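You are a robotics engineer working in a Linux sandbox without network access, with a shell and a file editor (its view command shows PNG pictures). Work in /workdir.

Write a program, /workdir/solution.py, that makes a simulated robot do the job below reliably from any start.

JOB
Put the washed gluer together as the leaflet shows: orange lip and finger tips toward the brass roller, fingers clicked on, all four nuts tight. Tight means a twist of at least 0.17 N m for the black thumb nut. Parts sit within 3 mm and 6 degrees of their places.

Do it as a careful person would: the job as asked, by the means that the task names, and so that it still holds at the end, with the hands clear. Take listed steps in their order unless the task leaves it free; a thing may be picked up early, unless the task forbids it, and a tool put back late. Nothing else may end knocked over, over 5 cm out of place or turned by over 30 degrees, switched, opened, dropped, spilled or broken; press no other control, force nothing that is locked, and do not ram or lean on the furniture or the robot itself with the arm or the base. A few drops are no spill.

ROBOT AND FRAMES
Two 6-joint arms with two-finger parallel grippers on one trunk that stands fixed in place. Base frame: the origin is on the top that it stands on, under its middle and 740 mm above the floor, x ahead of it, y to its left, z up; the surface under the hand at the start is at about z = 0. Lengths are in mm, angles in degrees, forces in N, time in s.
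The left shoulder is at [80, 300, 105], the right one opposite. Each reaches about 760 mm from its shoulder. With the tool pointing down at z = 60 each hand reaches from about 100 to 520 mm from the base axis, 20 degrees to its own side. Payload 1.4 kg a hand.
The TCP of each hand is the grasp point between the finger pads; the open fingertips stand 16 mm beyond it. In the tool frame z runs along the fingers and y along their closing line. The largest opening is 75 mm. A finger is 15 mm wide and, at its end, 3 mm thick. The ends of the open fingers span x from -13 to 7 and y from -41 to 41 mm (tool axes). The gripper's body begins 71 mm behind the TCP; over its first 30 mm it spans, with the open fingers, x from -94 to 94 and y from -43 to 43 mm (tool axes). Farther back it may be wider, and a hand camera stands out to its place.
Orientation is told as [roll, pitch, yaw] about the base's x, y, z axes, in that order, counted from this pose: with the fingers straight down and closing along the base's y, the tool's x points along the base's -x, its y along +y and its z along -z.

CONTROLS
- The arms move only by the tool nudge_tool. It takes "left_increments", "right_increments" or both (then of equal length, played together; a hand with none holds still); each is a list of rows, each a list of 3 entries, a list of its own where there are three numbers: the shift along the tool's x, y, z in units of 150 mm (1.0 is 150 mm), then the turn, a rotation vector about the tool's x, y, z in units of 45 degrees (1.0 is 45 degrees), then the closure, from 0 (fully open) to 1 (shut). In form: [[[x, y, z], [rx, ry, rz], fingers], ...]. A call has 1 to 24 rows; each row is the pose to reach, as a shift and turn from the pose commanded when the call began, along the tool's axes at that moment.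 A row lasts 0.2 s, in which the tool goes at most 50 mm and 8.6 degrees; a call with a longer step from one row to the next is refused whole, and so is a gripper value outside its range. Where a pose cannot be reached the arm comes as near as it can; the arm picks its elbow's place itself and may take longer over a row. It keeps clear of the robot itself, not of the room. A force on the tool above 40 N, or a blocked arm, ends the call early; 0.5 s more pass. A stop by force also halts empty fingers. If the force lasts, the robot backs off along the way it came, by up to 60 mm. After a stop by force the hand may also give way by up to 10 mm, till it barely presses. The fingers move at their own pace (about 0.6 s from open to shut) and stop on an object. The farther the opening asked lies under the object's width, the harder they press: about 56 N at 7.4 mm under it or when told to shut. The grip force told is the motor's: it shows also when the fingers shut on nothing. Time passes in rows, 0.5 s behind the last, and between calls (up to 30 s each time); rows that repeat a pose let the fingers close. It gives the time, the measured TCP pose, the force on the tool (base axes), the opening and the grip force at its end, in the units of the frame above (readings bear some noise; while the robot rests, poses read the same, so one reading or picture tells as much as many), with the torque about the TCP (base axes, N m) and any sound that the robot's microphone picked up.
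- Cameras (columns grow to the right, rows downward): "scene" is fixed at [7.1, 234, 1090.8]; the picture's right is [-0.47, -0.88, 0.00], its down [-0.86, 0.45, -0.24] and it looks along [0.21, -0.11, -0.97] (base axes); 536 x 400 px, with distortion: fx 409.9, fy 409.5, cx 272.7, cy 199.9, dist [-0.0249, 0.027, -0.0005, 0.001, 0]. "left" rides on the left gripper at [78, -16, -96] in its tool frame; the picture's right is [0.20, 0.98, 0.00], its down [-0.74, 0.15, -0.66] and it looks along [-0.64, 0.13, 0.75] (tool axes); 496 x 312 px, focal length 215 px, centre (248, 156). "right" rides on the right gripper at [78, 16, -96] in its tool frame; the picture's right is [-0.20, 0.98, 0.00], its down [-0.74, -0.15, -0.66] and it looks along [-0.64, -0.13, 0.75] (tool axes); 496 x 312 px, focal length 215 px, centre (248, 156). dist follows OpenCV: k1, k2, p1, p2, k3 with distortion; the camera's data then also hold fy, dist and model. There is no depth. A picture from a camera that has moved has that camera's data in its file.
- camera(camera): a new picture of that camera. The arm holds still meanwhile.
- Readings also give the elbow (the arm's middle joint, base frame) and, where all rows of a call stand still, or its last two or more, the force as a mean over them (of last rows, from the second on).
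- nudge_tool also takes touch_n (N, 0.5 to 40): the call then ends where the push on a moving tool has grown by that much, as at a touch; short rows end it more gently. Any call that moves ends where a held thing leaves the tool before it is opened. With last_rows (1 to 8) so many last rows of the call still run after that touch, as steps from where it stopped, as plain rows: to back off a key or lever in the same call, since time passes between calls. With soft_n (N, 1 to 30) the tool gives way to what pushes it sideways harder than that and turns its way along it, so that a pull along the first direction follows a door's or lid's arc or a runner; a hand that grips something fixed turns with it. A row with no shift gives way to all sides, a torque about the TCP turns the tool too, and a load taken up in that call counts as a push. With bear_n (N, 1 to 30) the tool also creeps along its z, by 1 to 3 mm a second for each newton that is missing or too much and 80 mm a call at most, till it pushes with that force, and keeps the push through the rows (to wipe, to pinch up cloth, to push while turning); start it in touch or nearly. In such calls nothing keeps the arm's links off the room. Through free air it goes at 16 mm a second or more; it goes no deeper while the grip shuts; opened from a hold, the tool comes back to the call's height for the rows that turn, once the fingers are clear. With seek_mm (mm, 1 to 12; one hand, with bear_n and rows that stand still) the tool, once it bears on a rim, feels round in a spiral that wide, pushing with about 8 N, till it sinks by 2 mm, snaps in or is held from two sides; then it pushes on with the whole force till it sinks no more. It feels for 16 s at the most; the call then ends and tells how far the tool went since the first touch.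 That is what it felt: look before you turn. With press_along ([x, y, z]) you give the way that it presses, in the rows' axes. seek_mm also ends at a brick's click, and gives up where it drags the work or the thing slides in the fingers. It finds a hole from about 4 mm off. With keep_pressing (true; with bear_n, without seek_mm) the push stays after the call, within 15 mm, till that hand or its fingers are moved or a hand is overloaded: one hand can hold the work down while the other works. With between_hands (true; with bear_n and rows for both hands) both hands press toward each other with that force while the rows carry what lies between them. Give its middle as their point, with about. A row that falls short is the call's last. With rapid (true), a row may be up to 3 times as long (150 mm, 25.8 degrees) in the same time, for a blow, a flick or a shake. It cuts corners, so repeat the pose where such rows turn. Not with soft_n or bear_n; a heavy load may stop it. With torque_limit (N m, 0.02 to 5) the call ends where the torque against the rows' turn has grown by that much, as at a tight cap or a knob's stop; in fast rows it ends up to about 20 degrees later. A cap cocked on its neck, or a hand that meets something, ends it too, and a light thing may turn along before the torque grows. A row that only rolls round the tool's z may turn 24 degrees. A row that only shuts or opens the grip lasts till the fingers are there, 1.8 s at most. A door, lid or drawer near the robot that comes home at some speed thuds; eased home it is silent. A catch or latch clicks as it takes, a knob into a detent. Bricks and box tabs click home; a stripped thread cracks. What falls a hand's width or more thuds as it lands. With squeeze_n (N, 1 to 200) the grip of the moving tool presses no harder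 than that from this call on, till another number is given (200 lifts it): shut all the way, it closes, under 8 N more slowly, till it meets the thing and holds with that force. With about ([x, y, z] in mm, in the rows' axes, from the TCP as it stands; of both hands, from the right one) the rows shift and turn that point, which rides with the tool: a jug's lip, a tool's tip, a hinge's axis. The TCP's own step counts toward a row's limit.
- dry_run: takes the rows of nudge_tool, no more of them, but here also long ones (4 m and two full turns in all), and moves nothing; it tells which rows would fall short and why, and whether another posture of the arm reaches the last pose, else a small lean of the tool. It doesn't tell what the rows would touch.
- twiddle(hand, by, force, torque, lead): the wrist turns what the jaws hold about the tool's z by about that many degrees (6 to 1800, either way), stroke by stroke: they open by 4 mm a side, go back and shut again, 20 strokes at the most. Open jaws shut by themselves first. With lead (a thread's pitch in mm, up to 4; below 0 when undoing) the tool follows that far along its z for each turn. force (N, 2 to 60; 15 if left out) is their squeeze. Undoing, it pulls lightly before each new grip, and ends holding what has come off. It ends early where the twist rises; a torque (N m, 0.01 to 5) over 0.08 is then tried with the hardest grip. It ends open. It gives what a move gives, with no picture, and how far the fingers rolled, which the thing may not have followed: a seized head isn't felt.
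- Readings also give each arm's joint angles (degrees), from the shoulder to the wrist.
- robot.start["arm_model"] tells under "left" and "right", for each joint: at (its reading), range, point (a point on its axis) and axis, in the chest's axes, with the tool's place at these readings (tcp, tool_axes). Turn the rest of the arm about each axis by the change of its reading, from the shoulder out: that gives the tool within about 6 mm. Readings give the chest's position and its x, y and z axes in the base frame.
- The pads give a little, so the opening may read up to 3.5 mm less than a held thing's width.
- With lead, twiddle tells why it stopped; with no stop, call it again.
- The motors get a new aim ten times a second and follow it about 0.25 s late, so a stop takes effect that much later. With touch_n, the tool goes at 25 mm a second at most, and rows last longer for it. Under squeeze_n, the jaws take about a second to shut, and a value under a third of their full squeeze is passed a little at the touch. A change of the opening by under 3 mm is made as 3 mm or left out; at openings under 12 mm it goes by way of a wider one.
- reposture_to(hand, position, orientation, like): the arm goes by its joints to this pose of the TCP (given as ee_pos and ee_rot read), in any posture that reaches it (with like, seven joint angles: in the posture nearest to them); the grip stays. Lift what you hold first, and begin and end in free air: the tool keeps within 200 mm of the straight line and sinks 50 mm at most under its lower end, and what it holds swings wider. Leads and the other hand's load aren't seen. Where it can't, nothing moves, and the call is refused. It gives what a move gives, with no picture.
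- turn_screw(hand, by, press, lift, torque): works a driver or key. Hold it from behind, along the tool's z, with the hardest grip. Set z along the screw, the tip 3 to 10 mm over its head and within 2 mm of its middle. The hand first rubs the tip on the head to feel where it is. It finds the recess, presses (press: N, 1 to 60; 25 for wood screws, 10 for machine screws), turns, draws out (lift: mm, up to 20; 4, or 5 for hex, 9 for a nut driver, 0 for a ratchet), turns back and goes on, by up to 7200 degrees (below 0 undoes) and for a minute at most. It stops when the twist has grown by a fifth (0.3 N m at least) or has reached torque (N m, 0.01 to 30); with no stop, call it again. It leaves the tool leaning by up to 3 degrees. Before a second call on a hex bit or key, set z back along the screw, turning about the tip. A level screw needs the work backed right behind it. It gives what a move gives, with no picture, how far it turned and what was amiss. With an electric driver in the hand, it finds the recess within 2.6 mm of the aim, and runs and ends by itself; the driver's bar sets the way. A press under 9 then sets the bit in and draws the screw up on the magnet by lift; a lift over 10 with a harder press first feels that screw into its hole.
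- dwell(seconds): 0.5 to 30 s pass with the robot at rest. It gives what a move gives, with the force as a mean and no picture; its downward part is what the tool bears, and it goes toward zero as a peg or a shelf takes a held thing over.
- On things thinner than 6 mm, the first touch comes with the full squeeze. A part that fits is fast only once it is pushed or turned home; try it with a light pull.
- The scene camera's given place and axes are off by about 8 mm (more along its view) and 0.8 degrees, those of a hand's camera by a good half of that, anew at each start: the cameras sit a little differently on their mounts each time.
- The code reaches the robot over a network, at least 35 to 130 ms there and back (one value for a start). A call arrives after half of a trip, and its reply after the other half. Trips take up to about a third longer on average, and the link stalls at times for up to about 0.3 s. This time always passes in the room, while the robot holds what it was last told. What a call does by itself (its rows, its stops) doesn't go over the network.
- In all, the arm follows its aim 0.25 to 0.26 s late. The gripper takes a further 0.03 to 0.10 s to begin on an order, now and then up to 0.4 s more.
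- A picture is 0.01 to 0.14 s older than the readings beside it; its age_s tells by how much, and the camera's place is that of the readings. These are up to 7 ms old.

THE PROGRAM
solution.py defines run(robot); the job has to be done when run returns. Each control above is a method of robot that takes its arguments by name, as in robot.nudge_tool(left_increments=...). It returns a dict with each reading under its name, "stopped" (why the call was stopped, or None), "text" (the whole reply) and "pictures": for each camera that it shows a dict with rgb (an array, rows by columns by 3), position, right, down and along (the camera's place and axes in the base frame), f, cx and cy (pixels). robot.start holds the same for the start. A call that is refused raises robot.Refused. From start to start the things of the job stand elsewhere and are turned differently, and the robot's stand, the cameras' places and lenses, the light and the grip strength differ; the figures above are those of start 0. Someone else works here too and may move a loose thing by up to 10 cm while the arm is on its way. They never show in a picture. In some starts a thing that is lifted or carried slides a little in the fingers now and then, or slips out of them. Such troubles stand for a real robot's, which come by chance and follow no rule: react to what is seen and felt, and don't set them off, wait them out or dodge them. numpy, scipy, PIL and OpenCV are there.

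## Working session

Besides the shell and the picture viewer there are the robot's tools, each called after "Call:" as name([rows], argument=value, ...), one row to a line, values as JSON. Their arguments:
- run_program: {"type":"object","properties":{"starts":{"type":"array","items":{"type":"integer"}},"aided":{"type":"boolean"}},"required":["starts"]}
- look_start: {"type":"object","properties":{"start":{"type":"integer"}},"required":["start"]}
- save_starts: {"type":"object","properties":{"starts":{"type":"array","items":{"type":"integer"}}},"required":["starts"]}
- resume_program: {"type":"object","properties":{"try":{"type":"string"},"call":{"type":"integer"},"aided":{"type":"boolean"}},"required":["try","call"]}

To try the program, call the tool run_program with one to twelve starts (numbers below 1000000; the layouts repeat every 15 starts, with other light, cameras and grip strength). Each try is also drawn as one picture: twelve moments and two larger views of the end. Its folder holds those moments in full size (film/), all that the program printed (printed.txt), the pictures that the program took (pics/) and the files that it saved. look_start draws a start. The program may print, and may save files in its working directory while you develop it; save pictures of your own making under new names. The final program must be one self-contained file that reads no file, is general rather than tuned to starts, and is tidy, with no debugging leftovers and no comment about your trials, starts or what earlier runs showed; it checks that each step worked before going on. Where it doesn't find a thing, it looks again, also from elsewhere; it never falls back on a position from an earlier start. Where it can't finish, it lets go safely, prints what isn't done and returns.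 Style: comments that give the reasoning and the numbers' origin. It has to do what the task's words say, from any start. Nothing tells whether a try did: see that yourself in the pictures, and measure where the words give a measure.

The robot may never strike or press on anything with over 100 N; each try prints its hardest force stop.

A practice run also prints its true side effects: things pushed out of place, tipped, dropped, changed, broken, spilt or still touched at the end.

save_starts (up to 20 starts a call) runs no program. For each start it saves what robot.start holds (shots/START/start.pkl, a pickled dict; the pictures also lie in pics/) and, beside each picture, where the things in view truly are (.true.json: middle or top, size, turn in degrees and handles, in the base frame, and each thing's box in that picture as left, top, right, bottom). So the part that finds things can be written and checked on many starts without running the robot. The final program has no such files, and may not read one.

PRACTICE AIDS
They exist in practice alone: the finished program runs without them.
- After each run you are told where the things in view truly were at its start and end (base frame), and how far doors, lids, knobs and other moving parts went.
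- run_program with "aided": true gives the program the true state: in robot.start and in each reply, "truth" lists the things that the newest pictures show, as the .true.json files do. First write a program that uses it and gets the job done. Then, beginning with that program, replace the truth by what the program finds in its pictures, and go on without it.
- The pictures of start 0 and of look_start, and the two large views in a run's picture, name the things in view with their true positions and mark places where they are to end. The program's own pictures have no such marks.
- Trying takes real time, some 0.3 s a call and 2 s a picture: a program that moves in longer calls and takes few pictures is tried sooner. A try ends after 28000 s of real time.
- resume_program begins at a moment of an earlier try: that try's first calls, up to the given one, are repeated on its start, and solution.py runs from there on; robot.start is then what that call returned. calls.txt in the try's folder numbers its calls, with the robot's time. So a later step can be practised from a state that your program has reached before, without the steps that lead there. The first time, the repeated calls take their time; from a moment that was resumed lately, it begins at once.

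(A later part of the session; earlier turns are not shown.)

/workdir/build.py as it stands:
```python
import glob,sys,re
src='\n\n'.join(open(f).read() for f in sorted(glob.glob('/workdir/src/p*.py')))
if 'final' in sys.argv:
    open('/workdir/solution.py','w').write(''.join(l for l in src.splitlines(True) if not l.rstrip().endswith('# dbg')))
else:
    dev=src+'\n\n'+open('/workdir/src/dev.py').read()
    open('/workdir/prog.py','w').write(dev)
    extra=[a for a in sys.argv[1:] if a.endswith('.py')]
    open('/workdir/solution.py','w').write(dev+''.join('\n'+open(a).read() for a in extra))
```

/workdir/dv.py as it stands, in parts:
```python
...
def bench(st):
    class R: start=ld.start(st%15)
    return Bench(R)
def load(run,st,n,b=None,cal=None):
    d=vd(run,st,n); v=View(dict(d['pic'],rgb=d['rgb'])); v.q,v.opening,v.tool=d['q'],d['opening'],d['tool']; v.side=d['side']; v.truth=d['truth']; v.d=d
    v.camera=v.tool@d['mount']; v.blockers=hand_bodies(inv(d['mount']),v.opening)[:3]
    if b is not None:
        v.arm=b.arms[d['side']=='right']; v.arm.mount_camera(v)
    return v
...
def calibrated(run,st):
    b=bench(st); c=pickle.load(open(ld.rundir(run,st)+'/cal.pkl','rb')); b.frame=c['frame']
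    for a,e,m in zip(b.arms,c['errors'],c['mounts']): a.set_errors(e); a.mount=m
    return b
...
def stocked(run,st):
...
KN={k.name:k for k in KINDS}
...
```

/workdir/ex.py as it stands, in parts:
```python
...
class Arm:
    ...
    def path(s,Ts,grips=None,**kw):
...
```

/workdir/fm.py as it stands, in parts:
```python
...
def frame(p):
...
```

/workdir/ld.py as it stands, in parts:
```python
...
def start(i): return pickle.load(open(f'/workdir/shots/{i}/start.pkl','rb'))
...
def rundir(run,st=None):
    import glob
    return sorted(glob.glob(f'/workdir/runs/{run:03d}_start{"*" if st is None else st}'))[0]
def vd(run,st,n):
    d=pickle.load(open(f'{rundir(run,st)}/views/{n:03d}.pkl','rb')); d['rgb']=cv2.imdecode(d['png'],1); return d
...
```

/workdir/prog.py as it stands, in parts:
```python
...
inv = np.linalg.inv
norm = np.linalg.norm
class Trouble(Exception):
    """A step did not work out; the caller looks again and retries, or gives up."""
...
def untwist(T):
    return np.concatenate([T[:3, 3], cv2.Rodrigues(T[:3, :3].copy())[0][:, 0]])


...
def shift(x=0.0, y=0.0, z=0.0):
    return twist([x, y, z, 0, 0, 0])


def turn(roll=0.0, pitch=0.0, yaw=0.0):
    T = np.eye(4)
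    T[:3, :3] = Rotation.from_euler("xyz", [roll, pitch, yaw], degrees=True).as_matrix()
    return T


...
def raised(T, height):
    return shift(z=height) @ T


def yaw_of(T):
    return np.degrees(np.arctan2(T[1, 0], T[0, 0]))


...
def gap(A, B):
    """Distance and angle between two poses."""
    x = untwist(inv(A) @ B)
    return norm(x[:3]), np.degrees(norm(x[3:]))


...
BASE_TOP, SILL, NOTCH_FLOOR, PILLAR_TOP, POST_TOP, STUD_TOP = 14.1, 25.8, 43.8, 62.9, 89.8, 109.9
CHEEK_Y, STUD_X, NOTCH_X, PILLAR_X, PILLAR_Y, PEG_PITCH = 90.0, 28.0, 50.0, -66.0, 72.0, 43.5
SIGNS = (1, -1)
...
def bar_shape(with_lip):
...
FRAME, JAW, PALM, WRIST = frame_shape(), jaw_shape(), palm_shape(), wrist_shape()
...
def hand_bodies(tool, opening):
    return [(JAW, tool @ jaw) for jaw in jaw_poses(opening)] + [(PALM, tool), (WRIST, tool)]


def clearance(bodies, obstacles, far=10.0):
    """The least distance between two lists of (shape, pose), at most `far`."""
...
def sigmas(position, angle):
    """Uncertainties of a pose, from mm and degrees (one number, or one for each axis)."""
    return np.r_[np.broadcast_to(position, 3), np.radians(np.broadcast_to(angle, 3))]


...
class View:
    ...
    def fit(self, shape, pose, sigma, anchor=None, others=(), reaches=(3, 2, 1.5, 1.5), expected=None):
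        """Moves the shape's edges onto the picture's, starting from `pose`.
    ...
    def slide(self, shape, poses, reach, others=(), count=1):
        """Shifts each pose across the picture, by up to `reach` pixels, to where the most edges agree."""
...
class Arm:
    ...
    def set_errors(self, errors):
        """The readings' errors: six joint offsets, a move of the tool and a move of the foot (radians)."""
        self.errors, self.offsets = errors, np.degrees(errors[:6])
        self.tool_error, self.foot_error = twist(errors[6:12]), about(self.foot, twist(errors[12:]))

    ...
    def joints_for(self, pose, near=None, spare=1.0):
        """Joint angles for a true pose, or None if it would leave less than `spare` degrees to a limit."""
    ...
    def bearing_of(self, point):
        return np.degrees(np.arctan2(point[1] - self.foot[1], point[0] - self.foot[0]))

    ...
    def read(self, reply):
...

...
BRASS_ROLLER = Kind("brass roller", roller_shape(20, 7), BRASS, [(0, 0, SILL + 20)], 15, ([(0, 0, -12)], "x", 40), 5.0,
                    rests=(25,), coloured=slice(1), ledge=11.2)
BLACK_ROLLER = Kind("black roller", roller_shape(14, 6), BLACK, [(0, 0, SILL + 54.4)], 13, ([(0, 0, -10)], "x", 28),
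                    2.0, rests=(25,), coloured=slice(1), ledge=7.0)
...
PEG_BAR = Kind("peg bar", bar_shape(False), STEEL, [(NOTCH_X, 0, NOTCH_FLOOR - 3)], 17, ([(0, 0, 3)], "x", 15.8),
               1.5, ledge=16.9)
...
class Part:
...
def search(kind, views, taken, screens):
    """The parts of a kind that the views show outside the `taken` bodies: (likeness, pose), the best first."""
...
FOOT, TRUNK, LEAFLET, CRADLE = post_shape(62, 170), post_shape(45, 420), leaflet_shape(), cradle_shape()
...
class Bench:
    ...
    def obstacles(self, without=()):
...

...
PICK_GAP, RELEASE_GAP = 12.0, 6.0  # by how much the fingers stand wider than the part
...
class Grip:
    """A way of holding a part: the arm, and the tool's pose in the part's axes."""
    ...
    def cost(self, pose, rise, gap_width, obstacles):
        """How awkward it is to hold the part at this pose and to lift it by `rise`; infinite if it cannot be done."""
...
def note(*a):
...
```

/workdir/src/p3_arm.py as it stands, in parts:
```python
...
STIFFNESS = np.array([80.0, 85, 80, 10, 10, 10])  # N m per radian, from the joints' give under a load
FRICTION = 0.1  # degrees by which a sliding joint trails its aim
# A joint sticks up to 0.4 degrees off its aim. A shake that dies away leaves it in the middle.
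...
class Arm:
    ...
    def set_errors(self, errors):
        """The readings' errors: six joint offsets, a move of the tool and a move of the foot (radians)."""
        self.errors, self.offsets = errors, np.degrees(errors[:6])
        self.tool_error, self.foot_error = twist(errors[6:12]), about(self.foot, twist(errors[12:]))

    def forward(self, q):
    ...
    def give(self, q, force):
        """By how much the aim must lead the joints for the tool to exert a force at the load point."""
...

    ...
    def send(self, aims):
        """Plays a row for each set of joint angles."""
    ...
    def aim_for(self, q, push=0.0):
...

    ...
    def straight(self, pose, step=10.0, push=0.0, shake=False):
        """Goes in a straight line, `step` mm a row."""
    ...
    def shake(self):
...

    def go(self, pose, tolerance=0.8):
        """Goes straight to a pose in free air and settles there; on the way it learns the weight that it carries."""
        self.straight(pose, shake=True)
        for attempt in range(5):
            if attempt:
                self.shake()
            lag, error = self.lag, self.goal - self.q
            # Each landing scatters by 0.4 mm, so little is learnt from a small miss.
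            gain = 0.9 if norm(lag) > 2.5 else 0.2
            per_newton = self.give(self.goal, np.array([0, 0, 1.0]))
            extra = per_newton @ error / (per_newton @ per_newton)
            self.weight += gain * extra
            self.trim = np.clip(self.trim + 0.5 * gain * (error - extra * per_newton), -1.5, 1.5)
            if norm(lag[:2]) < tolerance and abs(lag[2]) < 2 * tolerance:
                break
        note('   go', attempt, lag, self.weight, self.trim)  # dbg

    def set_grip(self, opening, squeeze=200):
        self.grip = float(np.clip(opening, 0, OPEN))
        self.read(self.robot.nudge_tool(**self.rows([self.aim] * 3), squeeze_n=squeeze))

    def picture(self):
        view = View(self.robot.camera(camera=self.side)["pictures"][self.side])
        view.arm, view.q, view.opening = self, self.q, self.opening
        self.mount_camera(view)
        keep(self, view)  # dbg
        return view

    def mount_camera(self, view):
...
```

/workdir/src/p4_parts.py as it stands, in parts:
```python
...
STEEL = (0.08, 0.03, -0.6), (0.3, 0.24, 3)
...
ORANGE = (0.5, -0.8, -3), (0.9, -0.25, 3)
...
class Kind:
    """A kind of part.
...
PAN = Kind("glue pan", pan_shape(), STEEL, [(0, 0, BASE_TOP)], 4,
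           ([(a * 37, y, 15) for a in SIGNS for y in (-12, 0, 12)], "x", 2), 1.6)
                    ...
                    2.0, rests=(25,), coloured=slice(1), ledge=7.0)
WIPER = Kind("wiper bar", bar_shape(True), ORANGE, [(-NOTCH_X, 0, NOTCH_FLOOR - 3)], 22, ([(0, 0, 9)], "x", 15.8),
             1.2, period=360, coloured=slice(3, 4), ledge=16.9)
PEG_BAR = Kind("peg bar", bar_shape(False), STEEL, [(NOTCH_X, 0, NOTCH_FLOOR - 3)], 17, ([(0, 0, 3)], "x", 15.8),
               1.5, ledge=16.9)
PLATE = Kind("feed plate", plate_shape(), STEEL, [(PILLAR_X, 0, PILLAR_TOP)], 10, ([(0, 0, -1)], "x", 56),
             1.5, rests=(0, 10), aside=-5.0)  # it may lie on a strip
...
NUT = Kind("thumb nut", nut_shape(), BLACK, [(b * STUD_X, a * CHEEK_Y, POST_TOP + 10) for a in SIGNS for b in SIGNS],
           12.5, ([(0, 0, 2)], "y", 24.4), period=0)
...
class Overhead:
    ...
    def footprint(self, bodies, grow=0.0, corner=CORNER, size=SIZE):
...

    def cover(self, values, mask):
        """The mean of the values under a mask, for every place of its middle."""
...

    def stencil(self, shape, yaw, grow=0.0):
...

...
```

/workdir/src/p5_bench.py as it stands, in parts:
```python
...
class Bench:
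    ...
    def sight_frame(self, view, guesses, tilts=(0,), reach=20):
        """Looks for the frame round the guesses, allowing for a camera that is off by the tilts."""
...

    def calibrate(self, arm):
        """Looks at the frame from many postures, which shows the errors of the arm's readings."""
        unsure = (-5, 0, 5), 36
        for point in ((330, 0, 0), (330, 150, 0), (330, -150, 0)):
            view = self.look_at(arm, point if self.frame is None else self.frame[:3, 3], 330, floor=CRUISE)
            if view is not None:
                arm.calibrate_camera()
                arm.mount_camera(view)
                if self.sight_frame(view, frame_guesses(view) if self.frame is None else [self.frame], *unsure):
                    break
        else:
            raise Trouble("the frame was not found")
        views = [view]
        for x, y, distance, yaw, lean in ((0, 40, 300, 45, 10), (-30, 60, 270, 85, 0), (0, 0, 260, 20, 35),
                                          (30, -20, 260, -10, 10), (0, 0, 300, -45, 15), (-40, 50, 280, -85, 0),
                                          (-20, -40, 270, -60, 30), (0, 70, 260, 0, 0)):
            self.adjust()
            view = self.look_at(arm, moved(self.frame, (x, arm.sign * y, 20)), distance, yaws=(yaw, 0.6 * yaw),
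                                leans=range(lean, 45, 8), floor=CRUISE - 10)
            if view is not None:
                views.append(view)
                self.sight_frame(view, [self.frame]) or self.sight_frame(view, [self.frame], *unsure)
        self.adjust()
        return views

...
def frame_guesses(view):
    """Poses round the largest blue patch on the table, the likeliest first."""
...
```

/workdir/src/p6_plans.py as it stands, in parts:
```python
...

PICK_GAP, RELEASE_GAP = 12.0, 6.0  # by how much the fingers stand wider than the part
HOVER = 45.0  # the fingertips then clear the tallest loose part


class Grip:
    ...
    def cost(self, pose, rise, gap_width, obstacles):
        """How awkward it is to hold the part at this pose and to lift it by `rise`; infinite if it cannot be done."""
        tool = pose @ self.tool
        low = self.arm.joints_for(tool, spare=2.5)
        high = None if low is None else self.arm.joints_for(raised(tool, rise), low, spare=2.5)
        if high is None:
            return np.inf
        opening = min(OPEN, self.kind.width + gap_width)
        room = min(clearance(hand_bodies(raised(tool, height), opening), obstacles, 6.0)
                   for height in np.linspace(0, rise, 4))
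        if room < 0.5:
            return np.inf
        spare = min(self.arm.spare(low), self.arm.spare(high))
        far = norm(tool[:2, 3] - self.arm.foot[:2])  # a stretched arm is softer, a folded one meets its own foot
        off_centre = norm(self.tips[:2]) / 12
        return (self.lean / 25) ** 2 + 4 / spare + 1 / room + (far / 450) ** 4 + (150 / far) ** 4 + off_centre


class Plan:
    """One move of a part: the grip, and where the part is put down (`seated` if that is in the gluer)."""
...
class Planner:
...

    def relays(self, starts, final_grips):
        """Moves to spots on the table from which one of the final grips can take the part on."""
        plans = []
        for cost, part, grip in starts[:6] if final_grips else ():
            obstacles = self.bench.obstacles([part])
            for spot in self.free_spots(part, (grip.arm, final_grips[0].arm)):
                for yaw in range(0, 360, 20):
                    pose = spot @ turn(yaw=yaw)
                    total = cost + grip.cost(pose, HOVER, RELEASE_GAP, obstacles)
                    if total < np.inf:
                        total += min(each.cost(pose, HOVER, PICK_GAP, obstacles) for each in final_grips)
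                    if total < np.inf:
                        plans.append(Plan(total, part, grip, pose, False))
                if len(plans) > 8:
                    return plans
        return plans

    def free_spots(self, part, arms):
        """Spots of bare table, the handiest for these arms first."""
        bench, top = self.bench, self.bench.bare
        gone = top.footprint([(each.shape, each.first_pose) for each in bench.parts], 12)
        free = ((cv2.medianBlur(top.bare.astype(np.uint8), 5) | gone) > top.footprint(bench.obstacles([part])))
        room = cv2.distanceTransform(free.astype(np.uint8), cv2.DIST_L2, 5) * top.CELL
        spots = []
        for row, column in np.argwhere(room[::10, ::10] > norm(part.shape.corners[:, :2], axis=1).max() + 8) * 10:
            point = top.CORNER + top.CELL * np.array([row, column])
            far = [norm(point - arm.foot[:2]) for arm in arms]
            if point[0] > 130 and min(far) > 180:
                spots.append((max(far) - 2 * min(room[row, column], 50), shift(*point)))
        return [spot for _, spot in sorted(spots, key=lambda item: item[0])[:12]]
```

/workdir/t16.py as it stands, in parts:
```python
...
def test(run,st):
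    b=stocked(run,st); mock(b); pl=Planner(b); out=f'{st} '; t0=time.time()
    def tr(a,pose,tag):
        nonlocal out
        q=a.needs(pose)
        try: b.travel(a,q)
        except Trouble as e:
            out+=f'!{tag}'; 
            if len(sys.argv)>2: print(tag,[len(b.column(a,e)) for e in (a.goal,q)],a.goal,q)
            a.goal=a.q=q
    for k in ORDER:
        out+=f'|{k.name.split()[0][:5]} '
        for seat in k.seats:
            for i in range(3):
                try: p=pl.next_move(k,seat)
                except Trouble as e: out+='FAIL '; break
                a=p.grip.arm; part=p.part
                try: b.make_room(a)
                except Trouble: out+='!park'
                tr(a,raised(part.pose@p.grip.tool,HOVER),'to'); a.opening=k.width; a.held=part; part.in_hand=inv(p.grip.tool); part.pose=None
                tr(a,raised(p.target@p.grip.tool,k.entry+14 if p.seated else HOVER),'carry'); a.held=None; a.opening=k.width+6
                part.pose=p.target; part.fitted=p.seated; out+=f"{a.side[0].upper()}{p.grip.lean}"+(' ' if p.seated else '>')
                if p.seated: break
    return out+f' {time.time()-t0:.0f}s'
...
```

```bash
cd /workdir && cat > t24.py <<'E'
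import re,ld,numpy as np
for st in (15,19,23):
    t=open(ld.rundir(19,st)+'/notes.txt').read(); cur=None; R={}
    for l in t.split('\n'):
        m=re.search(r'== (\w+ \w+)',l)
        if m: cur=m[1]
        if '   go ' in l:
            v=[float(x) for x in re.findall(r'-?\d+\.?\d*',l.split('go')[1])]
            R.setdefault(cur,[]).append(v[:5])
    print(st)
    for k,v in R.items():
        v=np.array(v); print('  ',k,len(v),'att %.1f'%v[:,0].mean(),'lagmax %.1f'%np.linalg.norm(v[:,1:4],axis=1).max(),'w %.1f..%.1f'%(v[:,4].min(),v[:,4].max()))
E
python3 t24.py; python3 -c "
import ld,numpy as np
s=ld.start(0); print(np.array(s['arm_model']['left']['range']))"; cat t21.py | head -30; cat e4.py
```

```text
15
   glue pan 6 att 0.5 lagmax 1.7 w 0.2..1.6
   bronze bearing 13 att 0.2 lagmax 1.2 w 0.0..1.2
   brass roller 5 att 0.4 lagmax 1.9 w 0.2..5.3
   wiper bar 5 att 0.4 lagmax 1.2 w 0.0..1.4
   peg bar 15 att 2.0 lagmax 20.0 w -2.7..2.2
   brass finger 22 att 1.2 lagmax 2.5 w 0.0..1.0
   nylon bearing 14 att 0.8 lagmax 2.3 w -0.1..1.3
   black roller 5 att 0.0 lagmax 1.3 w 0.1..2.3
   red cap 11 att 0.9 lagmax 2.1 w 0.2..0.8
   thumb nut 26 att 0.7 lagmax 2.1 w -0.1..0.8
   feed plate 5 att 1.6 lagmax 2.0 w 0.1..3.0
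19
   glue pan 5 att 0.2 lagmax 0.9 w 0.0..1.7
   bronze bearing 10 att 0.4 lagmax 1.5 w 0.0..1.2
   brass roller 6 att 0.3 lagmax 2.0 w -0.0..5.4
   wiper bar 5 att 0.2 lagmax 1.2 w 0.0..1.3
   peg bar 6 att 0.3 lagmax 1.4 w -0.0..1.6
   brass finger 21 att 1.1 lagmax 2.2 w -0.1..1.1
   nylon bearing 13 att 0.7 lagmax 1.7 w -0.1..0.7
   black roller 7 att 0.7 lagmax 2.3 w 0.1..2.5
   red cap 10 att 1.0 lagmax 1.3 w -0.2..1.1
   thumb nut 21 att 1.6 lagmax 2.4 w -1.6..1.1
   feed plate 5 att 1.4 lagmax 1.8 w 0.3..3.1
23
   glue pan 5 att 1.0 lagmax 1.7 w 0.0..1.6
   bronze bearing 13 att 0.6 lagmax 2.0 w 0.0..1.9
   brass roller 5 att 1.8 lagmax 1.3 w -0.1..5.3
   wiper bar 5 att 0.6 lagmax 1.1 w -0.0..1.2
   peg bar 17 att 2.1 lagmax 15.1 w -37.0..1.5
[[-148.  173.]
 [ -88.  118.]
 [   0.    0.]
 [   2.  175.]
 [ -88.   88.]
 [   2.  178.]
 [-118.  118.]]
from dv import *
import sys
run,st=int(sys.argv[1]),int(sys.argv[2]); b=bench(st)
for n in map(int,sys.argv[3:]):
    v=load(run,st,n); items,held=scene(v); F=items[0][1]; arm=b.arms[v.side=='right']; arm.set_errors(v.d['errors'])
    H=[held] if held else []
    cands=[]
    for yaw in range(-4,5,2): cands+=v.sweep(FRAME,[F@turn(yaw=yaw)],grid(20,2.0),count=1)
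    fits=[v.fit(FRAME,p,sigmas(5,2),v.tool,others=H+[(s,p@inv(F)@q) for s,q in items[1:]],reaches=(4,3,2,1.5,1.5,1.5)) for p in cands+[F]]
    f=max(fits,key=lambda f:f.share); true=F@inv(f.pose)@v.tool
    q=arm.joints_for(true,v.q,-20)
    print(n,'%.2f'%f.share,f.count,v.q.round(0),(true[:3,3]-v.tool[:3,3]).round(1),(q-v.q).round(1))
@guarded
def run(robot):
    b = Bench(robot); h = Handler(b)
    DEV['world'] = lambda: dict(frame=b.frame, parts=[], leaflet=[p for _, p in b.leaflet])
    b.begin(); arm = b.arms[1]
    for yaw, lean, z in ((90, 14, 125), (47, 14, 125)):
      for x in (-40, -10, 10, 25, 35, 45, 55, 65, 75, 85, 95):
        tool = b.frame @ tool_pose((x, 0, z), yaw, lean)
        q = arm.joints_for(tool, spare=1)
        if q is None: continue
        try:
            b.travel(arm, q); arm.shake()
        except Trouble as e: note(x, e); continue
        v = arm.picture(); r = DEV['reply']
        cands = v.sweep(FRAME, [b.frame @ turn(yaw=y) for y in (-2, 0, 2)], grid(16, 2.0), count=3)
        f = max([v.fit(FRAME, p, sigmas(5, 2), v.tool, reaches=(4, 3, 2, 1.5, 1.5, 1.5)) for p in cands + [b.frame]], key=lambda f: f.share)
        true = b.frame @ inv(f.pose) @ v.tool
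        note('X', x, f.share, 'q', arm.q.round(0), 'motor-q', (np.array(r['right_joint angles'])[JOINTS] - arm.q).round(1), 'err', (true[:3, 3] - v.tool[:3, 3]).round(1), 'lag', arm.lag.round(1), 'F', r['right_wrist_force'])
```

```bash
cd /workdir && ls runs | tail -5; grep -h " X " runs/020*/notes.txt | cut -c1-190 | head -24
```

```text
019_start15
019_start19
019_start21
019_start23
020_start23
[110 p34] X -40 0.86 q [ 56.  34.  58.  71.  81. -33.] motor-q [ 0.   0.2 -0.2  0.2 -0.  -0. ] err [ 0.  -0.4  0.8] lag [ 0.5 -0.9 -0.3] F [-5.3, -6.9, -3.9]
[114 p35] X -10 0.85 q [ 53.  41.  48.  76.  80. -37.] motor-q [-0.  -0.   0.1 -0.2  0.   0. ] err [-0.5 -0.2 -0.4] lag [ 1.  -1.2 -2.3] F [-5.5, -6.3, -4.3]
[118 p36] X 10 0.86 q [ 51.  46.  38.  81.  80. -38.] motor-q [ 0.1 -0.1  0.2 -0.1  0.   0. ] err [-2.3 -1.4 -1.3] lag [-0.4  0.2  0.2] F [-6.7, -7.5, -4.8]
[122 p37] X 25 0.83 q [ 49.  54.  24.  82.  79. -40.] motor-q [ 0.1 -0.2  0.4 -0.2  0.1  0. ] err [-15.3   4.3  -3.3] lag [15.8 16.4  1.1] F [3.2, 5.4, 1.3]
[126 p38] X -40 0.83 q [56. 33. 59. 69. 90.  9.] motor-q [-0.  -0.1  0.  -0.1  0.1  0.1] err [-1.2  0.3 -1.4] lag [-0.3  0.1  1.2] F [4.5, 8.4, 4.5]
[130 p39] X -10 0.86 q [53. 39. 50. 72. 90.  5.] motor-q [-0.   0.  -0.1  0.1 -0.  -0. ] err [ 0.1 -0.6 -0.4] lag [1.1 0.4 1.1] F [-2.0, -3.3, -2.1]
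[134 p40] X 10 0.87 q [51. 44. 43. 75. 89.  3.] motor-q [ 0.   0.1 -0.1  0.1  0.  -0.1] err [-0.6 -0.5 -0.9] lag [ 0.2  0.  -2.3] F [-2.2, -2.7, -2.5]
[138 p41] X 25 0.78 q [49. 49. 34. 79. 89.  2.] motor-q [ 0.  -0.1  0.1 -0.1 -0.1 -0.1] err [-6.7 -0.3 -1.2] lag [ 0.3 -0.3 -1.3] F [-1.6, -1.1, -1.1]
[142 p42] X 35 0.40 q [48. 54. 22. 82. 89.  1.] motor-q [-0.   0.1 -0.2  0.2  0.  -0. ] err [-13.4   1.5  -0.5] lag [10.   7.7  1.9] F [-1.3, -2.1, -0.3]
```

```bash
cd /workdir && export OMP_NUM_THREADS=1 OPENBLAS_NUM_THREADS=1 && python3 - <<'E'
import re
s=open('src/p3_arm.py').read()
s=s.replace('''FRICTION = 0.1  #''','''STRAIGHTEST = 39.0  # with the elbow bent less than this, the readings go off by 5 to 15 mm
FRICTION = 0.1  #''')
s=s.replace('''        self.errors, self.offsets = errors, np.degrees(errors[:6])
''','''        self.errors, self.offsets = errors, np.degrees(errors[:6])
        self.limits[2, 0] = STRAIGHTEST + max(0, -self.offsets[2])
''')
open('src/p3_arm.py','w').write(s)
E
python3 build.py; python3 - <<'E'
from dv import *
for run,st,n in ((20,23,36),(19,15,70),(19,19,70)):
    d=vd(run,st,n); print(st,d['side'],np.degrees(d['errors'][:6]).round(1),d['q'].round(0))
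E
time python3 t16.py 15
```

```text
23 right [-0.5  0.2 -0.3  4.6  0.5  0.4] [ 51.  46.  38.  81.  80. -38.]
15 right [-2.9 -0.1 -0.7  4.7 -1.7  0. ] [ 22.   9. 108.  55.  78. -68.]
19 right [ 1.4  0.3 -1.3  0.9  3.1  0.5] [  9.  29.  83.  66.  66. -79.]
Still running in the background as job /tmp/bash_jobs.1000/5b573c48ff88 (pid 5425).
```

```bash
cd /workdir && cat /tmp/bash_jobs.1000/5b573c48ff88/stdout | tail -16; cat > t25.py <<'E'
import re,ld,numpy as np
R={}
for run,st in ((19,15),(19,19),(19,23),(18,17)):
    t=open(ld.rundir(run,st)+'/notes.txt').read(); cur=None
    for l in t.split('\n'):
        m=re.search(r'== (\w+ \w+)',l)
        if m: cur=m[1]
        m=re.search(r'held.* (\d+)/(\d+)',l)
        if m: R.setdefault((cur,'held'),[]).append(max(int(m[1]),int(m[2])))
        m=re.search(r'lying (\S+) (\S+)',l)
        if m: R.setdefault((cur,'lying'),[]).append(int(100*float(m[2])))
for k,v in R.items(): print(k,len(v),sorted(v)[:6],int(np.median(v)))
E
python3 t25.py
```

```text
23 right [-0.5  0.2 -0.3  4.6  0.5  0.4] [ 51.  46.  38.  81.  80. -38.]
15 right [-2.9 -0.1 -0.7  4.7 -1.7  0. ] [ 22.   9. 108.  55.  78. -68.]
19 right [ 1.4  0.3 -1.3  0.9  3.1  0.5] [  9.  29.  83.  66.  66. -79.]
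('glue pan', 'lying') 8 [69, 72, 73, 74, 85, 87] 79
('glue pan', 'held') 10 [73, 74, 75, 82, 82, 82] 82
('bronze bearing', 'lying') 21 [4, 82, 88, 88, 88, 89] 91
('bronze bearing', 'held') 22 [89, 90, 90, 91, 93, 93] 95
('brass roller', 'lying') 8 [74, 74, 77, 79, 82, 84] 80
('brass roller', 'held') 10 [87, 88, 89, 89, 89, 90] 89
('wiper bar', 'lying') 8 [70, 86, 86, 87, 96, 97] 91
('wiper bar', 'held') 9 [80, 84, 84, 86, 87, 89] 87
('peg bar', 'lying') 19 [4, 65, 76, 77, 78, 79] 83
('peg bar', 'held') 28 [68, 70, 71, 72, 72, 73] 79
('brass finger', 'lying') 26 [67, 72, 82, 83, 83, 83] 90
('brass finger', 'held') 28 [80, 81, 81, 82, 83, 83] 90
('nylon bearing', 'lying') 18 [79, 79, 82, 83, 84, 84] 87
('nylon bearing', 'held') 17 [83, 85, 85, 85, 86, 87] 89
('black roller', 'lying') 8 [64, 75, 86, 90, 94, 98] 92
('black roller', 'held') 7 [82, 83, 84, 90, 91, 92] 90
('red cap', 'lying') 12 [77, 87, 93, 95, 96, 97] 97
('red cap', 'held') 13 [81, 82, 87, 92, 93, 95] 97
('thumb nut', 'lying') 24 [69, 73, 77, 78, 79, 79] 89
('thumb nut', 'held') 28 [78, 82, 83, 84, 85, 85] 88
('feed plate', 'lying') 6 [72, 77, 89, 90, 90, 91] 89
('feed plate', 'held') 6 [84, 87, 89, 92, 95, 96] 90
```

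```bash
cd /workdir && cp -r src src_v1 && python3 - <<'E'
s=open('src/p3_arm.py').read()
old=s[s.index("    def go(self, pose"):s.index("    def set_grip(")]
new='''    def go(self, pose, tolerance=0.8):
        """Goes straight to a pose in free air and settles there; on the way it learns the weight that it carries."""
        self.straight(pose, shake=True)
        likely = self.held.kind.weight if self.held else 0.0
        for attempt in range(5):
            if attempt:
                self.shake()
            lag, error = self.lag, self.goal - self.q
            # Each landing scatters by 0.4 mm, so little is learnt from a small miss.
            gain = 0.9 if norm(lag) > 2.5 else 0.2
            per_newton = self.give(self.goal, np.array([0, 0, 1.0]))
            extra = per_newton @ error / (per_newton @ per_newton)
            # The limits keep a hand that is held up from pressing harder and harder.
            self.weight = np.clip(self.weight + gain * extra, likely - 2, likely + 2.5)
            self.trim = np.clip(self.trim + 0.5 * gain * (error - extra * per_newton), -1.5, 1.5)
            if norm(lag[:2]) < tolerance and abs(lag[2]) < 2 * tolerance:
                break
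        note('   go', attempt, lag, self.weight, self.trim)  # dbg
        if norm(lag) > 5:
            self.relax(likely)
            raise Trouble("the hand is held up")

    def relax(self, weight):
        """Stops pushing: the arm stays where it is and bears this weight."""
        self.goal, self.weight, self.trim = self.q, weight, np.zeros(6)
        self.send([self.aim_for(self.goal)] * 2)

'''
s=s.replace(old,new)
open('src/p3_arm.py','w').write(s)

s=open('src/p5_bench.py').read()
s=s.replace('''                if self.sight_frame(view, frame_guesses(view) if self.frame is None else [self.frame], *unsure):
''','''                known = [] if self.frame is None else [self.frame]
                if self.sight_frame(view, known + frame_guesses(view), *unsure):
''')
s=s.replace('''    def calibrate(self, arm):
''','''    def move_frame(self, pose):
        """Takes note that the frame, which stands loose, has been shifted with all that is in it."""
        pose = shift(*pose[:2, 3]) @ turn(yaw=yaw_of(pose))
        for part in self.parts:
            if part.fitted:
                part.pose = pose @ inv(self.frame) @ part.pose
        self.frame = pose

    def calibrate(self, arm):
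''')
open('src/p5_bench.py','w').write(s)
E
cat > t26.py <<'E'
from dv import *
# second arm's first sighting, start 21
b=bench(21)
v=load(19,21,9); f=max([v.fit(FRAME,p,sigmas(15,5),v.tool,reaches=(8,8,6,6,5,4,3,2,1.5,1.5)) for g in frame_guesses(v)[:10] for p in v.slide(FRAME,[g],30)],key=lambda f:f.share); F=shift(*f.pose[:2,3])@turn(yaw=yaw_of(f.pose))
for n in (20,24,28):
    v=load(19,21,n); v.arm=b.arms[1]; v.arm.mount=v.d['mount']; b.frame=F; t=time.time()
    ok=b.sight_frame(v,[F]+frame_guesses(v),(-5,0,5),36)
    print(n,v.side,ok,untwist(inv(F)@v.tool@b.sightings[v][0])*U if ok else '',time.time()-t)
E
export OMP_NUM_THREADS=1 OPENBLAS_NUM_THREADS=1; cat /tmp/bash_jobs.1000/5b573c48ff88/stdout | tail -16; python3 build.py; python3 t26.py
```

```text
19 right [ 1.4  0.3 -1.3  0.9  3.1  0.5] [  9.  29.  83.  66.  66. -79.]
17 |glue L7 |bronz L7 L14 |brass L7 |wiper R7 |peg R21 |brass R14 R7>L7 R28>L7 |nylon R0>L7 R7 |black L7 |red L7 R14 |thumb L7 L7 R14 R7 |feed R7  74s
18 |glue L7 |bronz L7 L14 |brass L7 |wiper R7 |peg R21 |brass R14 R21 R-7>L7 |nylon R7>L7 R-7>R7 |black L7 |red L7 R-14>R7 |thumb L7 L7 R14 L14 |feed R7  87s
19 |glue L7 |bronz L7 L14 |brass L7 |wiper R7 |peg R21 |brass R14 R-14>L7 L14>L7 |nylon R0>L7 R14 |black L7 |red L7 R14 |thumb L7 L7 R14 L14 |feed L7  80s
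24 |glue L7 |bronz L7 L-14>R7 |brass L7 |wiper R7 |peg R21 |brass R14 R0>L7 R28>L7 |nylon R0>L7 R7 |black L7 |red L7 R-14>R14 |thumb L7 L7 R14 L14 |feed R7  88s
26 |glue L7 |bronz L7 L0>R7 |brass L7 |wiper R7 |peg FAIL |brass R14 R0>L7 R-14>L7 |nylon R0>L7 R14 |black L7 |red L7 R14 |thumb L7 L7 R14 L14 |feed R7  84s
28 |glue L7 |bronz L7 L14 |brass L7 |wiper R7 |peg R21 |brass R14 R21 R0>L14 |nylon R0>L7 R7 |black L7 |red L7 R-21>R7 |thumb L7 L7 R14 L14 |feed L7  83s
29 |glue L7 |bronz L7 L14 |brass L7 |wiper R7 |peg R21 |brass R14 R21 R-14>L7 |nylon R0>L7 R7 |black L7 |red L7 R-28>R14 |thumb L7 L7 R14 R7 |feed R7  82s
15 |glue L7 |bronz L7 L0>R7 |brass L7 |wiper R7 |peg R21 |brass R14 R21 R-14>L7 |nylon R0>L7 R7 |black L7 |red L7 R7 |thumb L14 L7 R14 L14 |feed R7  77s
16 |glue L7 |bronz L7 L-7>R14 |brass L7 |wiper R14 |peg FAIL |brass R21 R0>L7 R28>L7 |nylon R0>L7 R14 |black L7 |red L7 R14 |thumb L7 L7 R14 R14 |feed R14  86s
20 |glue L7 |bronz L7 L0>R7 |brass L7 |wiper R7 |peg R21 |brass R14 R0>L7 R-14>L7 |nylon R0>L7 R7 |black L7 |red L7 R14 |thumb L7 L7 R14 L-42>R7 |feed R7  88s
21 |glue L0 |bronz L0 L7 |brass L7 |wiper R7 |peg R21 |brass R14 R21 R14>L0 |nylon R0>L0 R7 |black L0 |red L7 R14 |thumb L7 L0 R14 L7 |feed L7  79s
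22 |glue L7 |bronz L7 L14 |brass L7 |wiper R14 |peg FAIL |brass R21 R-14>L7 R-7>L7 |nylon R0>L7 R14 |black L7 |red L7 R14 |thumb L7 L7 R14 L14 |feed R7  79s
23 |glue L7 |bronz L7 L-7>R7 |brass L7 |wiper R7 |peg R21 |brass R14 R21 R21>L7 |nylon R0>L7 R7 |black L0 |red L7 R-21>R7 |thumb L7 L7 R14 L14 |feed R7  91s
25 |glue L7 |bronz L7 L14 |brass L7 |wiper R7 |peg R21 |brass R14 R21 R0>L7 |nylon R0>L7 R7 |black L7 |red L7 R-14>R14 |thumb L7 L7 R14 L14 |feed R7  77s
27 |glue L7 |bronz L7 L-14>R14 |brass L7 |wiper R14 |peg FAIL |brass R21 R14>L14 R21>L14 |nylon R0>L7 R28>R14 |black L7 |red L7 R-21>R14 |thumb L7 L7 R14 L14 |feed L7  88s
20 right True [37.81  3.67  4.46  1.85 -0.57 -3.04] 0.6914880275726318
24 right True [33.48  4.68  8.78  1.71 -0.86 -2.93] 0.7097620964050293
28 right True [33.4   5.25  7.62  1.33 -0.98 -2.93] 0.7093181610107422
```

```bash
cd /workdir && export OMP_NUM_THREADS=1 OPENBLAS_NUM_THREADS=1 && cat > t27.py <<'E'
from dv import *
import sys
def cache(run,st):
    f=f'/tmp/stocked_{st}.pkl'
    if not os.path.exists(f):
        b=stocked(run,st); pickle.dump(b.bare,open(f,'wb'))
        return b
    b=calibrated(run,st); L,P=pickle.load(open(ld.rundir(run,st)+'/found.pkl','rb'))
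    if run==12:
        for a in b.arms:
            e=a.errors.copy(); e[14]+=2.1; a.set_errors(e)
    b.leaflet=[(LEAFLET,l) for l in L]; b.parts=[Part(KN[n],p) for n,p in P]; b.bare=pickle.load(open(f,'rb'))
    b.fixtures += [(CRADLE, part.pose) for part in b.parts if part.kind in (BRASS_ROLLER, BLACK_ROLLER)]
    return b
J=[(13,s) for s in (17,18,19,24,26,28,29)]+[(12,s) for s in (15,16,20,21,22,23,25,27)]
if __name__=='__main__':
  for run,st in J:
    if st not in (26,16,22,27,15,23): continue
    b=cache(run,st); k=PEG_BAR; part=[p for p in b.parts if p.kind is k][0]
    print(st,'frame',b.frame[:2,3],yaw_of(b.frame).round(1),'bar',part.pose[:2,3],yaw_of(part.pose).round())
    for arm in b.arms:
      for y in (0,20,40,55):
        out=[]
        for lean in range(-42,43,7):
            c=min(Grip(arm,k,(0,s*y,3),yaw,lean).cost(b.frame@k.seats[0],k.entry+14,RELEASE_GAP,b.obstacles())-y/12 for yaw in (0,180) for s in SIGNS)
            if c<np.inf: out.append(f'{lean}:{c:.1f}')
        print('  ',arm.side,y,*out)
E
python3 t27.py
```

```text
26 frame [360.03  50.54] -1.3 bar [ 368.18 -198.92] 4.0
   left 0 0:2.3 7:1.6 14:1.6 21:3.0
   left 20 -7:2.7 0:2.4 7:1.4 14:1.5 21:1.8 28:2.4 35:4.5
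   left 40 -14:3.1 0:1.6 7:1.3 14:1.4 21:1.8 28:2.3
   left 55 -28:4.0 0:1.4 7:1.2 14:1.4 21:2.2 28:3.0
   right 0
   right 20 21:2.5 28:3.0 35:5.0
   right 40 14:2.4 21:2.2 28:2.7
   right 55 14:1.9 21:2.5
15 frame [356.92  46.06] -2.7 bar [ 350.74 -204.18] 177.0
   left 0 7:1.7 14:1.6 21:3.0
   left 20 7:1.5 14:1.5 21:1.8 28:2.4 35:4.5
   left 40 0:1.8 7:1.4 14:1.4 21:1.8 28:2.3
   left 55 0:1.5 7:1.3 14:1.4 21:2.2 28:3.0
   right 0 21:3.6
   right 20 14:2.6 21:2.3 28:2.9 35:4.9
   right 40 14:1.9 21:2.1 28:2.6
   right 55 7:1.9 14:1.7 21:2.5
16 frame [365.1   63.67] 0.6 bar [ 379.15 -172.94] 2.0
   left 0 7:1.5 14:1.5 21:2.9
   left 20 0:1.7 7:1.3 14:1.5 21:1.8 28:2.4 35:4.4
   left 40 0:1.4 7:1.2 14:1.4 21:1.7 28:2.3
   left 55 -7:2.2 0:1.3 7:1.2 14:1.3 21:2.1 28:2.9
   right 0
   right 20 21:3.0 28:3.2 35:5.1
   right 40 21:2.5 28:2.9
   right 55 14:2.4 21:2.8
22 frame [358.99  64.22] 0.9 bar [ 343.83 -180.37] 172.0
   left 0 0:1.8 7:1.4 14:1.5 21:2.9
   left 20 0:1.4 7:1.3 14:1.4 21:1.7 28:2.3 35:4.4
   left 40 -7:2.2 0:1.2 7:1.2 14:1.3 21:1.7 28:2.2
   left 55 -7:1.6 0:1.1 7:1.1 14:1.3 21:2.1 28:2.8
   right 0
   right 20 21:2.7 28:3.1 35:5.1
   right 40 14:3.0 21:2.4 28:2.8
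   right 55 14:2.1 21:2.7
23 frame [341.17  57.18] -0.6 bar [ 348.2  -207.86] 173.0
   left 0 0:1.3 7:1.2 14:1.4 21:2.8
   left 20 -7:1.8 0:1.1 7:1.1 14:1.3 21:1.6 28:2.3 35:4.3
   left 40 -7:1.3 0:1.0 7:1.0 14:1.2 21:1.6 28:2.1
   left 55 -14:2.0 -7:1.2 0:1.0 7:1.0 14:1.2 21:2.0 28:2.8
   right 0 21:3.6
   right 20 14:2.3 21:2.3 28:2.9 35:4.9
   right 40 14:1.8 21:2.1 28:2.6
   right 55 7:1.7 14:1.7 21:2.4 28:4.4
27 frame [351.92  64.76] 1.2 bar [ 446.93 -193.3 ] 3.0
   left 0 0:1.4 7:1.3 14:1.4 21:2.8
   left 20 -7:2.3 0:1.2 7:1.2 14:1.3 21:1.7 28:2.3 35:4.4
   left 40 -7:1.5 0:1.1 7:1.1 14:1.3 21:1.6 28:2.2
   left 55 -7:1.3 0:1.0 7:1.0 14:1.2 21:2.0 28:2.8
   right 0
   right 20 21:2.6 28:3.1 35:5.0
   right 40 14:2.5 21:2.3 28:2.8
   right 55 14:2.0 21:2.6
```

```bash
cd /workdir && python3 - <<'E'
s=open('src/p4_parts.py').read()
s=s.replace('''WIPER = Kind("wiper bar", bar_shape(True), ORANGE, [(-NOTCH_X, 0, NOTCH_FLOOR - 3)], 22, ([(0, 0, 9)], "x", 15.8),
             1.2, period=360, coloured=slice(3, 4), ledge=16.9)
PEG_BAR = Kind("peg bar", bar_shape(False), STEEL, [(NOTCH_X, 0, NOTCH_FLOOR - 3)], 17, ([(0, 0, 3)], "x", 15.8),
               1.5, ledge=16.9)
''','''WIPER = Kind("wiper bar", bar_shape(True), ORANGE, [(-NOTCH_X, 0, NOTCH_FLOOR - 3)], 22,
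             ([(0, y, 9) for y in (0, -25, 25)], "x", 15.8), 1.2, period=360, coloured=slice(3, 4), ledge=16.9)
PEG_BAR = Kind("peg bar", bar_shape(False), STEEL, [(NOTCH_X, 0, NOTCH_FLOOR - 3)], 17,
               ([(0, y, 3) for y in (0, -20, 20, -35, 35, -55, 55)], "x", 15.8), 1.5, ledge=16.9)
''')
open('src/p4_parts.py','w').write(s)

s=open('src/p6_plans.py').read()
s=s.replace("off_centre = norm(self.tips[:2]) / 12","off_centre = (2 * norm(self.tips[:2]) / self.kind.shape.radius) ** 2")
old=s[s.index("    def relays("):]
new='''    def relays(self, starts, final_grips):
        """Moves to spots on the table from which one of the final grips can take the part on."""
        plans = []
        for cost, part, grip in starts[:6] if final_grips else ():
            obstacles = self.bench.obstacles([part])
            for pose in self.free_poses(part, (grip.arm, final_grips[0].arm)):
                total = cost + grip.cost(pose, HOVER, RELEASE_GAP, obstacles)
                if total < np.inf:
                    total += min(each.cost(pose, HOVER, PICK_GAP, obstacles) for each in final_grips)
                if total < np.inf:
                    plans.append(Plan(total, part, grip, pose, False))
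                if len(plans) > 11:
                    return plans
        return plans

    def free_poses(self, part, arms):
        """Poses of the part on bare table, the handiest for these arms first."""
        bench, top = self.bench, self.bench.bare
        gone = top.footprint([(each.shape, each.first_pose) for each in bench.parts], 12)
        free = (cv2.medianBlur(top.bare.astype(np.uint8), 5) | gone) > top.footprint(bench.obstacles([part]))
        poses = []
        for yaw in range(0, 360, 20):
            under, round_it = (top.cover(free, top.stencil(part.shape, yaw, grow)) for grow in (10, 30))
            for row, column in np.argwhere(under[::10, ::10] > 0.999) * 10:
                point = top.CORNER + top.CELL * np.array([row, column])
                far = [norm(point - arm.foot[:2]) for arm in arms]
                if point[0] > 130 and min(far) > 180:
                    poses.append((max(far) - 300 * round_it[row, column], shift(*point) @ turn(yaw=yaw)))
        return [pose for _, pose in sorted(poses, key=lambda item: item[0])[:250]]

    def strokes(self, nut, seat):
        """The grip that turns a nut on its stud the farthest at a time, and its yaws, clockwise in steps of 10 degrees."""
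        obstacles, centre, ways = self.bench.obstacles([nut]), (self.bench.frame @ seat)[:3, 3], []
        for arm in self.bench.arms:
            for lean in range(-21, 22, 7):
                grip, yaws = Grip(arm, NUT, (0, 0, 3.5), 0, lean), []
                for yaw in arm.bearing_of(centre) + np.arange(170, -171, -10):
                    tool = shift(*centre) @ turn(yaw=yaw) @ grip.tool
                    free = (all(arm.joints_for(raised(tool, height), spare=3) is not None for height in (0, NUT_HOVER))
                            and clearance(hand_bodies(tool, NUT.width + STROKE_GAP), obstacles) > 2)
                    yaws = yaws[-17:] + [yaw] if free else []
                    ways.append((len(yaws) - abs(lean) / 7, grip, yaws))
        _, grip, yaws = max(ways, key=lambda way: way[0])
        if len(yaws) < 4:
            raise Trouble("it is out of reach")
        return grip, yaws
'''
s=s.replace(old,new)
s=s.replace('''PICK_GAP, RELEASE_GAP = 12.0, 6.0  # by how much the fingers stand wider than the part
HOVER = 45.0  # the fingertips then clear the tallest loose part
''','''PICK_GAP, RELEASE_GAP, STROKE_GAP = 12.0, 6.0, 9.0  # by how much the fingers stand wider than the part
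HOVER = 45.0  # the fingertips then clear the tallest loose part
NUT_HOVER = 22.0  # and then a nut that stands at the top of its thread
''')
open('src/p6_plans.py','w').write(s)

s=open('t16.py').read()
s=s.replace("b=stocked(run,st)","b=cache(run,st)").replace("import sys","import sys\nfrom t27 import cache")
s=s.replace("                if p.seated: break","""                if p.seated and k is NUT:
                    g,ys=pl.strokes(part,seat); out+=f'({g.arm.side[0]}{g.lean}:{len(ys)*10-10}) '
                if p.seated and p.grip.tips[:2]!=(0,0) and k is not PAN: out+=f'{p.grip.tips[:2]} '
                if p.seated: break""")
open('t16.py','w').write(s)
E
export OMP_NUM_THREADS=1 OPENBLAS_NUM_THREADS=1; python3 build.py; (time python3 t16.py 15) > /tmp/t16.out 2>&1 &
sleep 1
```

```text
(no output)
```

```bash
cd /workdir && export OMP_NUM_THREADS=1 OPENBLAS_NUM_THREADS=1 && cat > t28.py <<'E'
from dv import *
import re
for run,st in ((19,15),(19,19)):
    t=open(ld.rundir(run,st)+'/notes.txt').read(); cur=None
    for l in t.split('\n'):
        m=re.search(r'== (\w+ \w+)',l)
        if m: cur=m[1]
        m=re.search(r'p(\d+)\]   seated',l)
        if m:
            v=load(run,st,int(m[1])); w=v.d['world']; F=w['frame']; k=KN[cur]
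            A=[(KN[n].shape,p) for n,p,ih,f in w['parts'] if f]
            P=min([p for n,p,ih,f in w['parts'] if n==cur and not f],key=lambda p:norm(p[:2,3]-F[:2,3])-1000*(p[2,3]>12))
            f=v.fit(FRAME,F,sigmas(1.5,.3),v.tool,A+[(k.shape,P)],(4,3,2,1.5,1.5)); T=f.pose@inv(F)@P
            out=[]
            for h in (0,-3,-5,-8,-12):
                g=v.fit(k.shape,raised(T,h),sigmas(0.7,0.7),others=[(FRAME,f.pose)]+A,reaches=(2,1.5,1.5)); out.append('%d(%.1f)'%(100*g.share,gap(g.pose,raised(T,h))[0]))
            g=v.fit(k.shape,T@turn(yaw=180),sigmas(0.7,0.7),others=[(FRAME,f.pose)]+A,reaches=(2,1.5,1.5))
            print(st,cur,*out,'flip %d'%(100*g.share) if k.period==360 else '')
E
python3 t28.py
```

```text
15 glue pan 76(0.4) 66(0.5) 44(0.3) 45(0.2) 39(0.2) 
15 bronze bearing 89(0.4) 74(0.3) 78(0.4) 79(0.2) 82(0.2) 
15 bronze bearing 85(0.4) 76(0.4) 74(0.4) 80(0.4) 75(0.3) 
15 brass roller 91(0.5) 60(0.5) 64(0.2) 61(0.2) 58(0.2) 
15 wiper bar 95(0.8) 95(0.8) 88(1.2) 39(0.4) 41(0.4) flip 77
15 peg bar 29(0.3) 33(0.2) 26(0.4) 40(0.5) 41(0.4) 
15 brass finger 89(0.7) 62(0.5) 59(0.6) 44(0.6) 37(0.5) flip 68
15 brass finger 87(0.7) 65(0.2) 63(0.2) 53(0.3) 48(0.3) flip 72
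15 brass finger 92(0.4) 66(0.5) 48(0.3) 50(0.3) 51(0.3) flip 78
15 nylon bearing 89(0.3) 74(0.6) 66(0.6) 59(0.4) 67(0.4) 
15 nylon bearing 91(0.5) 64(0.5) 59(0.4) 63(0.6) 67(0.3) 
15 black roller 56(0.4) 58(0.5) 54(0.8) 41(0.3) 42(0.3) 
15 red cap 96(1.1) 67(0.7) 49(0.4) 46(0.2) 54(0.3) 
15 red cap 74(0.2) 76(0.8) 56(0.9) 40(0.4) 48(0.3) 
15 feed plate 67(0.5) 66(0.5) 72(1.6) 36(0.4) 51(0.2) 
19 glue pan 67(0.2) 72(0.5) 63(0.3) 46(0.5) 44(0.4) 
19 bronze bearing 89(0.2) 75(0.8) 75(0.3) 82(0.2) 76(0.2) 
19 bronze bearing 98(0.6) 83(0.6) 87(0.6) 82(0.6) 85(0.5) 
19 brass roller 94(0.7) 78(2.0) 57(1.0) 43(1.0) 35(0.3) 
19 wiper bar 89(0.9) 86(0.3) 86(0.8) 41(0.8) 31(0.3) flip 72
19 peg bar 69(0.6) 33(0.4) 28(0.2) 26(0.1) 22(0.1) 
19 brass finger 63(0.5) 40(0.4) 34(0.2) 38(0.2) 48(0.2) flip 57
19 brass finger 72(0.8) 46(0.3) 48(0.5) 31(0.3) 41(0.1) flip 60
19 brass finger 96(0.6) 75(0.3) 58(0.1) 47(0.2) 41(0.2) flip 79
19 nylon bearing 85(0.4) 59(0.3) 49(0.6) 58(0.1) 63(0.2) 
19 nylon bearing 79(0.1) 56(0.4) 55(0.3) 50(0.5) 42(0.2) 
19 black roller 67(0.8) 80(1.4) 60(1.1) 40(0.8) 44(0.7) 
19 red cap 72(0.6) 66(1.1) 52(0.8) 28(0.4) 43(0.4) 
19 red cap 80(0.5) 53(0.7) 34(0.7) 31(0.3) 19(0.3) 
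19 feed plate 93(0.5) 70(0.7) 66(0.3) 54(0.8) 54(0.6) 
```

```bash
cd /workdir && export OMP_NUM_THREADS=1 OPENBLAS_NUM_THREADS=1 && python3 - <<'E'
s=open('t28.py').read()
a=s.index("            out=[]")
s=s[:a]+'''            out=[]
            for h0 in (0,-6,-12):
                G=[v.fit(k.shape,raised(T,h0+h),sigmas((0.5,0.5,2),0.7),others=[(FRAME,f.pose)]+A,expected=raised(T,h0+h)) for h in range(0,19,3)]
                g=max(G,key=lambda g:g.share-0.005*abs(g.pose[2,3]-T[2,3]-h0)); out.append('%d:%.1f'%(100*g.share,g.pose[2,3]-T[2,3]-h0))
            print(st,cur,*out)
'''
open('t29.py','w').write(s)
E
python3 t29.py; cat /tmp/t16.out
```

```text
15 glue pan 78:0.3 78:6.3 78:12.3
15 bronze bearing 91:-0.3 91:5.3 91:11.3
15 bronze bearing 85:0.1 85:6.1 85:12.1
15 brass roller 91:-0.1 91:5.9 91:11.9
15 wiper bar 96:-1.3 96:4.7 96:10.7
15 peg bar 44:18.6 39:0.2 42:-0.5
15 brass finger 94:-0.2 94:5.8 94:11.8
15 brass finger 87:-0.3 87:5.7 87:11.7
15 brass finger 95:-0.1 95:5.9 95:11.9
15 nylon bearing 90:0.2 90:6.2 90:12.2
15 nylon bearing 90:0.4 90:6.4 90:12.4
15 black roller 73:1.7 73:7.7 73:13.7
15 red cap 99:0.5 99:6.5 99:12.5
15 red cap 78:-0.2 78:5.8 78:11.8
15 feed plate 71:-0.8 86:3.6 86:9.6
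19 glue pan 67:0.0 82:3.7 82:9.7
19 bronze bearing 89:0.1 90:5.7 90:11.7
19 bronze bearing 99:-0.2 99:5.8 99:11.8
19 brass roller 96:-0.7 96:5.3 96:11.3
19 wiper bar 89:-1.5 89:4.5 89:10.5
19 peg bar 79:-0.1 79:5.9 79:11.9
19 brass finger 77:0.0 77:6.0 77:12.0
19 brass finger 78:-0.4 78:5.6 78:11.6
19 brass finger 97:-0.6 97:5.4 97:11.4
19 nylon bearing 88:0.4 88:6.4 88:12.4
19 nylon bearing 79:-0.2 79:5.8 79:11.8
19 black roller 84:-0.7 85:4.6 85:10.6
19 red cap 75:0.2 76:6.0 76:12.0
19 red cap 89:-0.1 89:5.9 89:11.9
19 feed plate 93:-0.7 93:5.3 93:11.3
```

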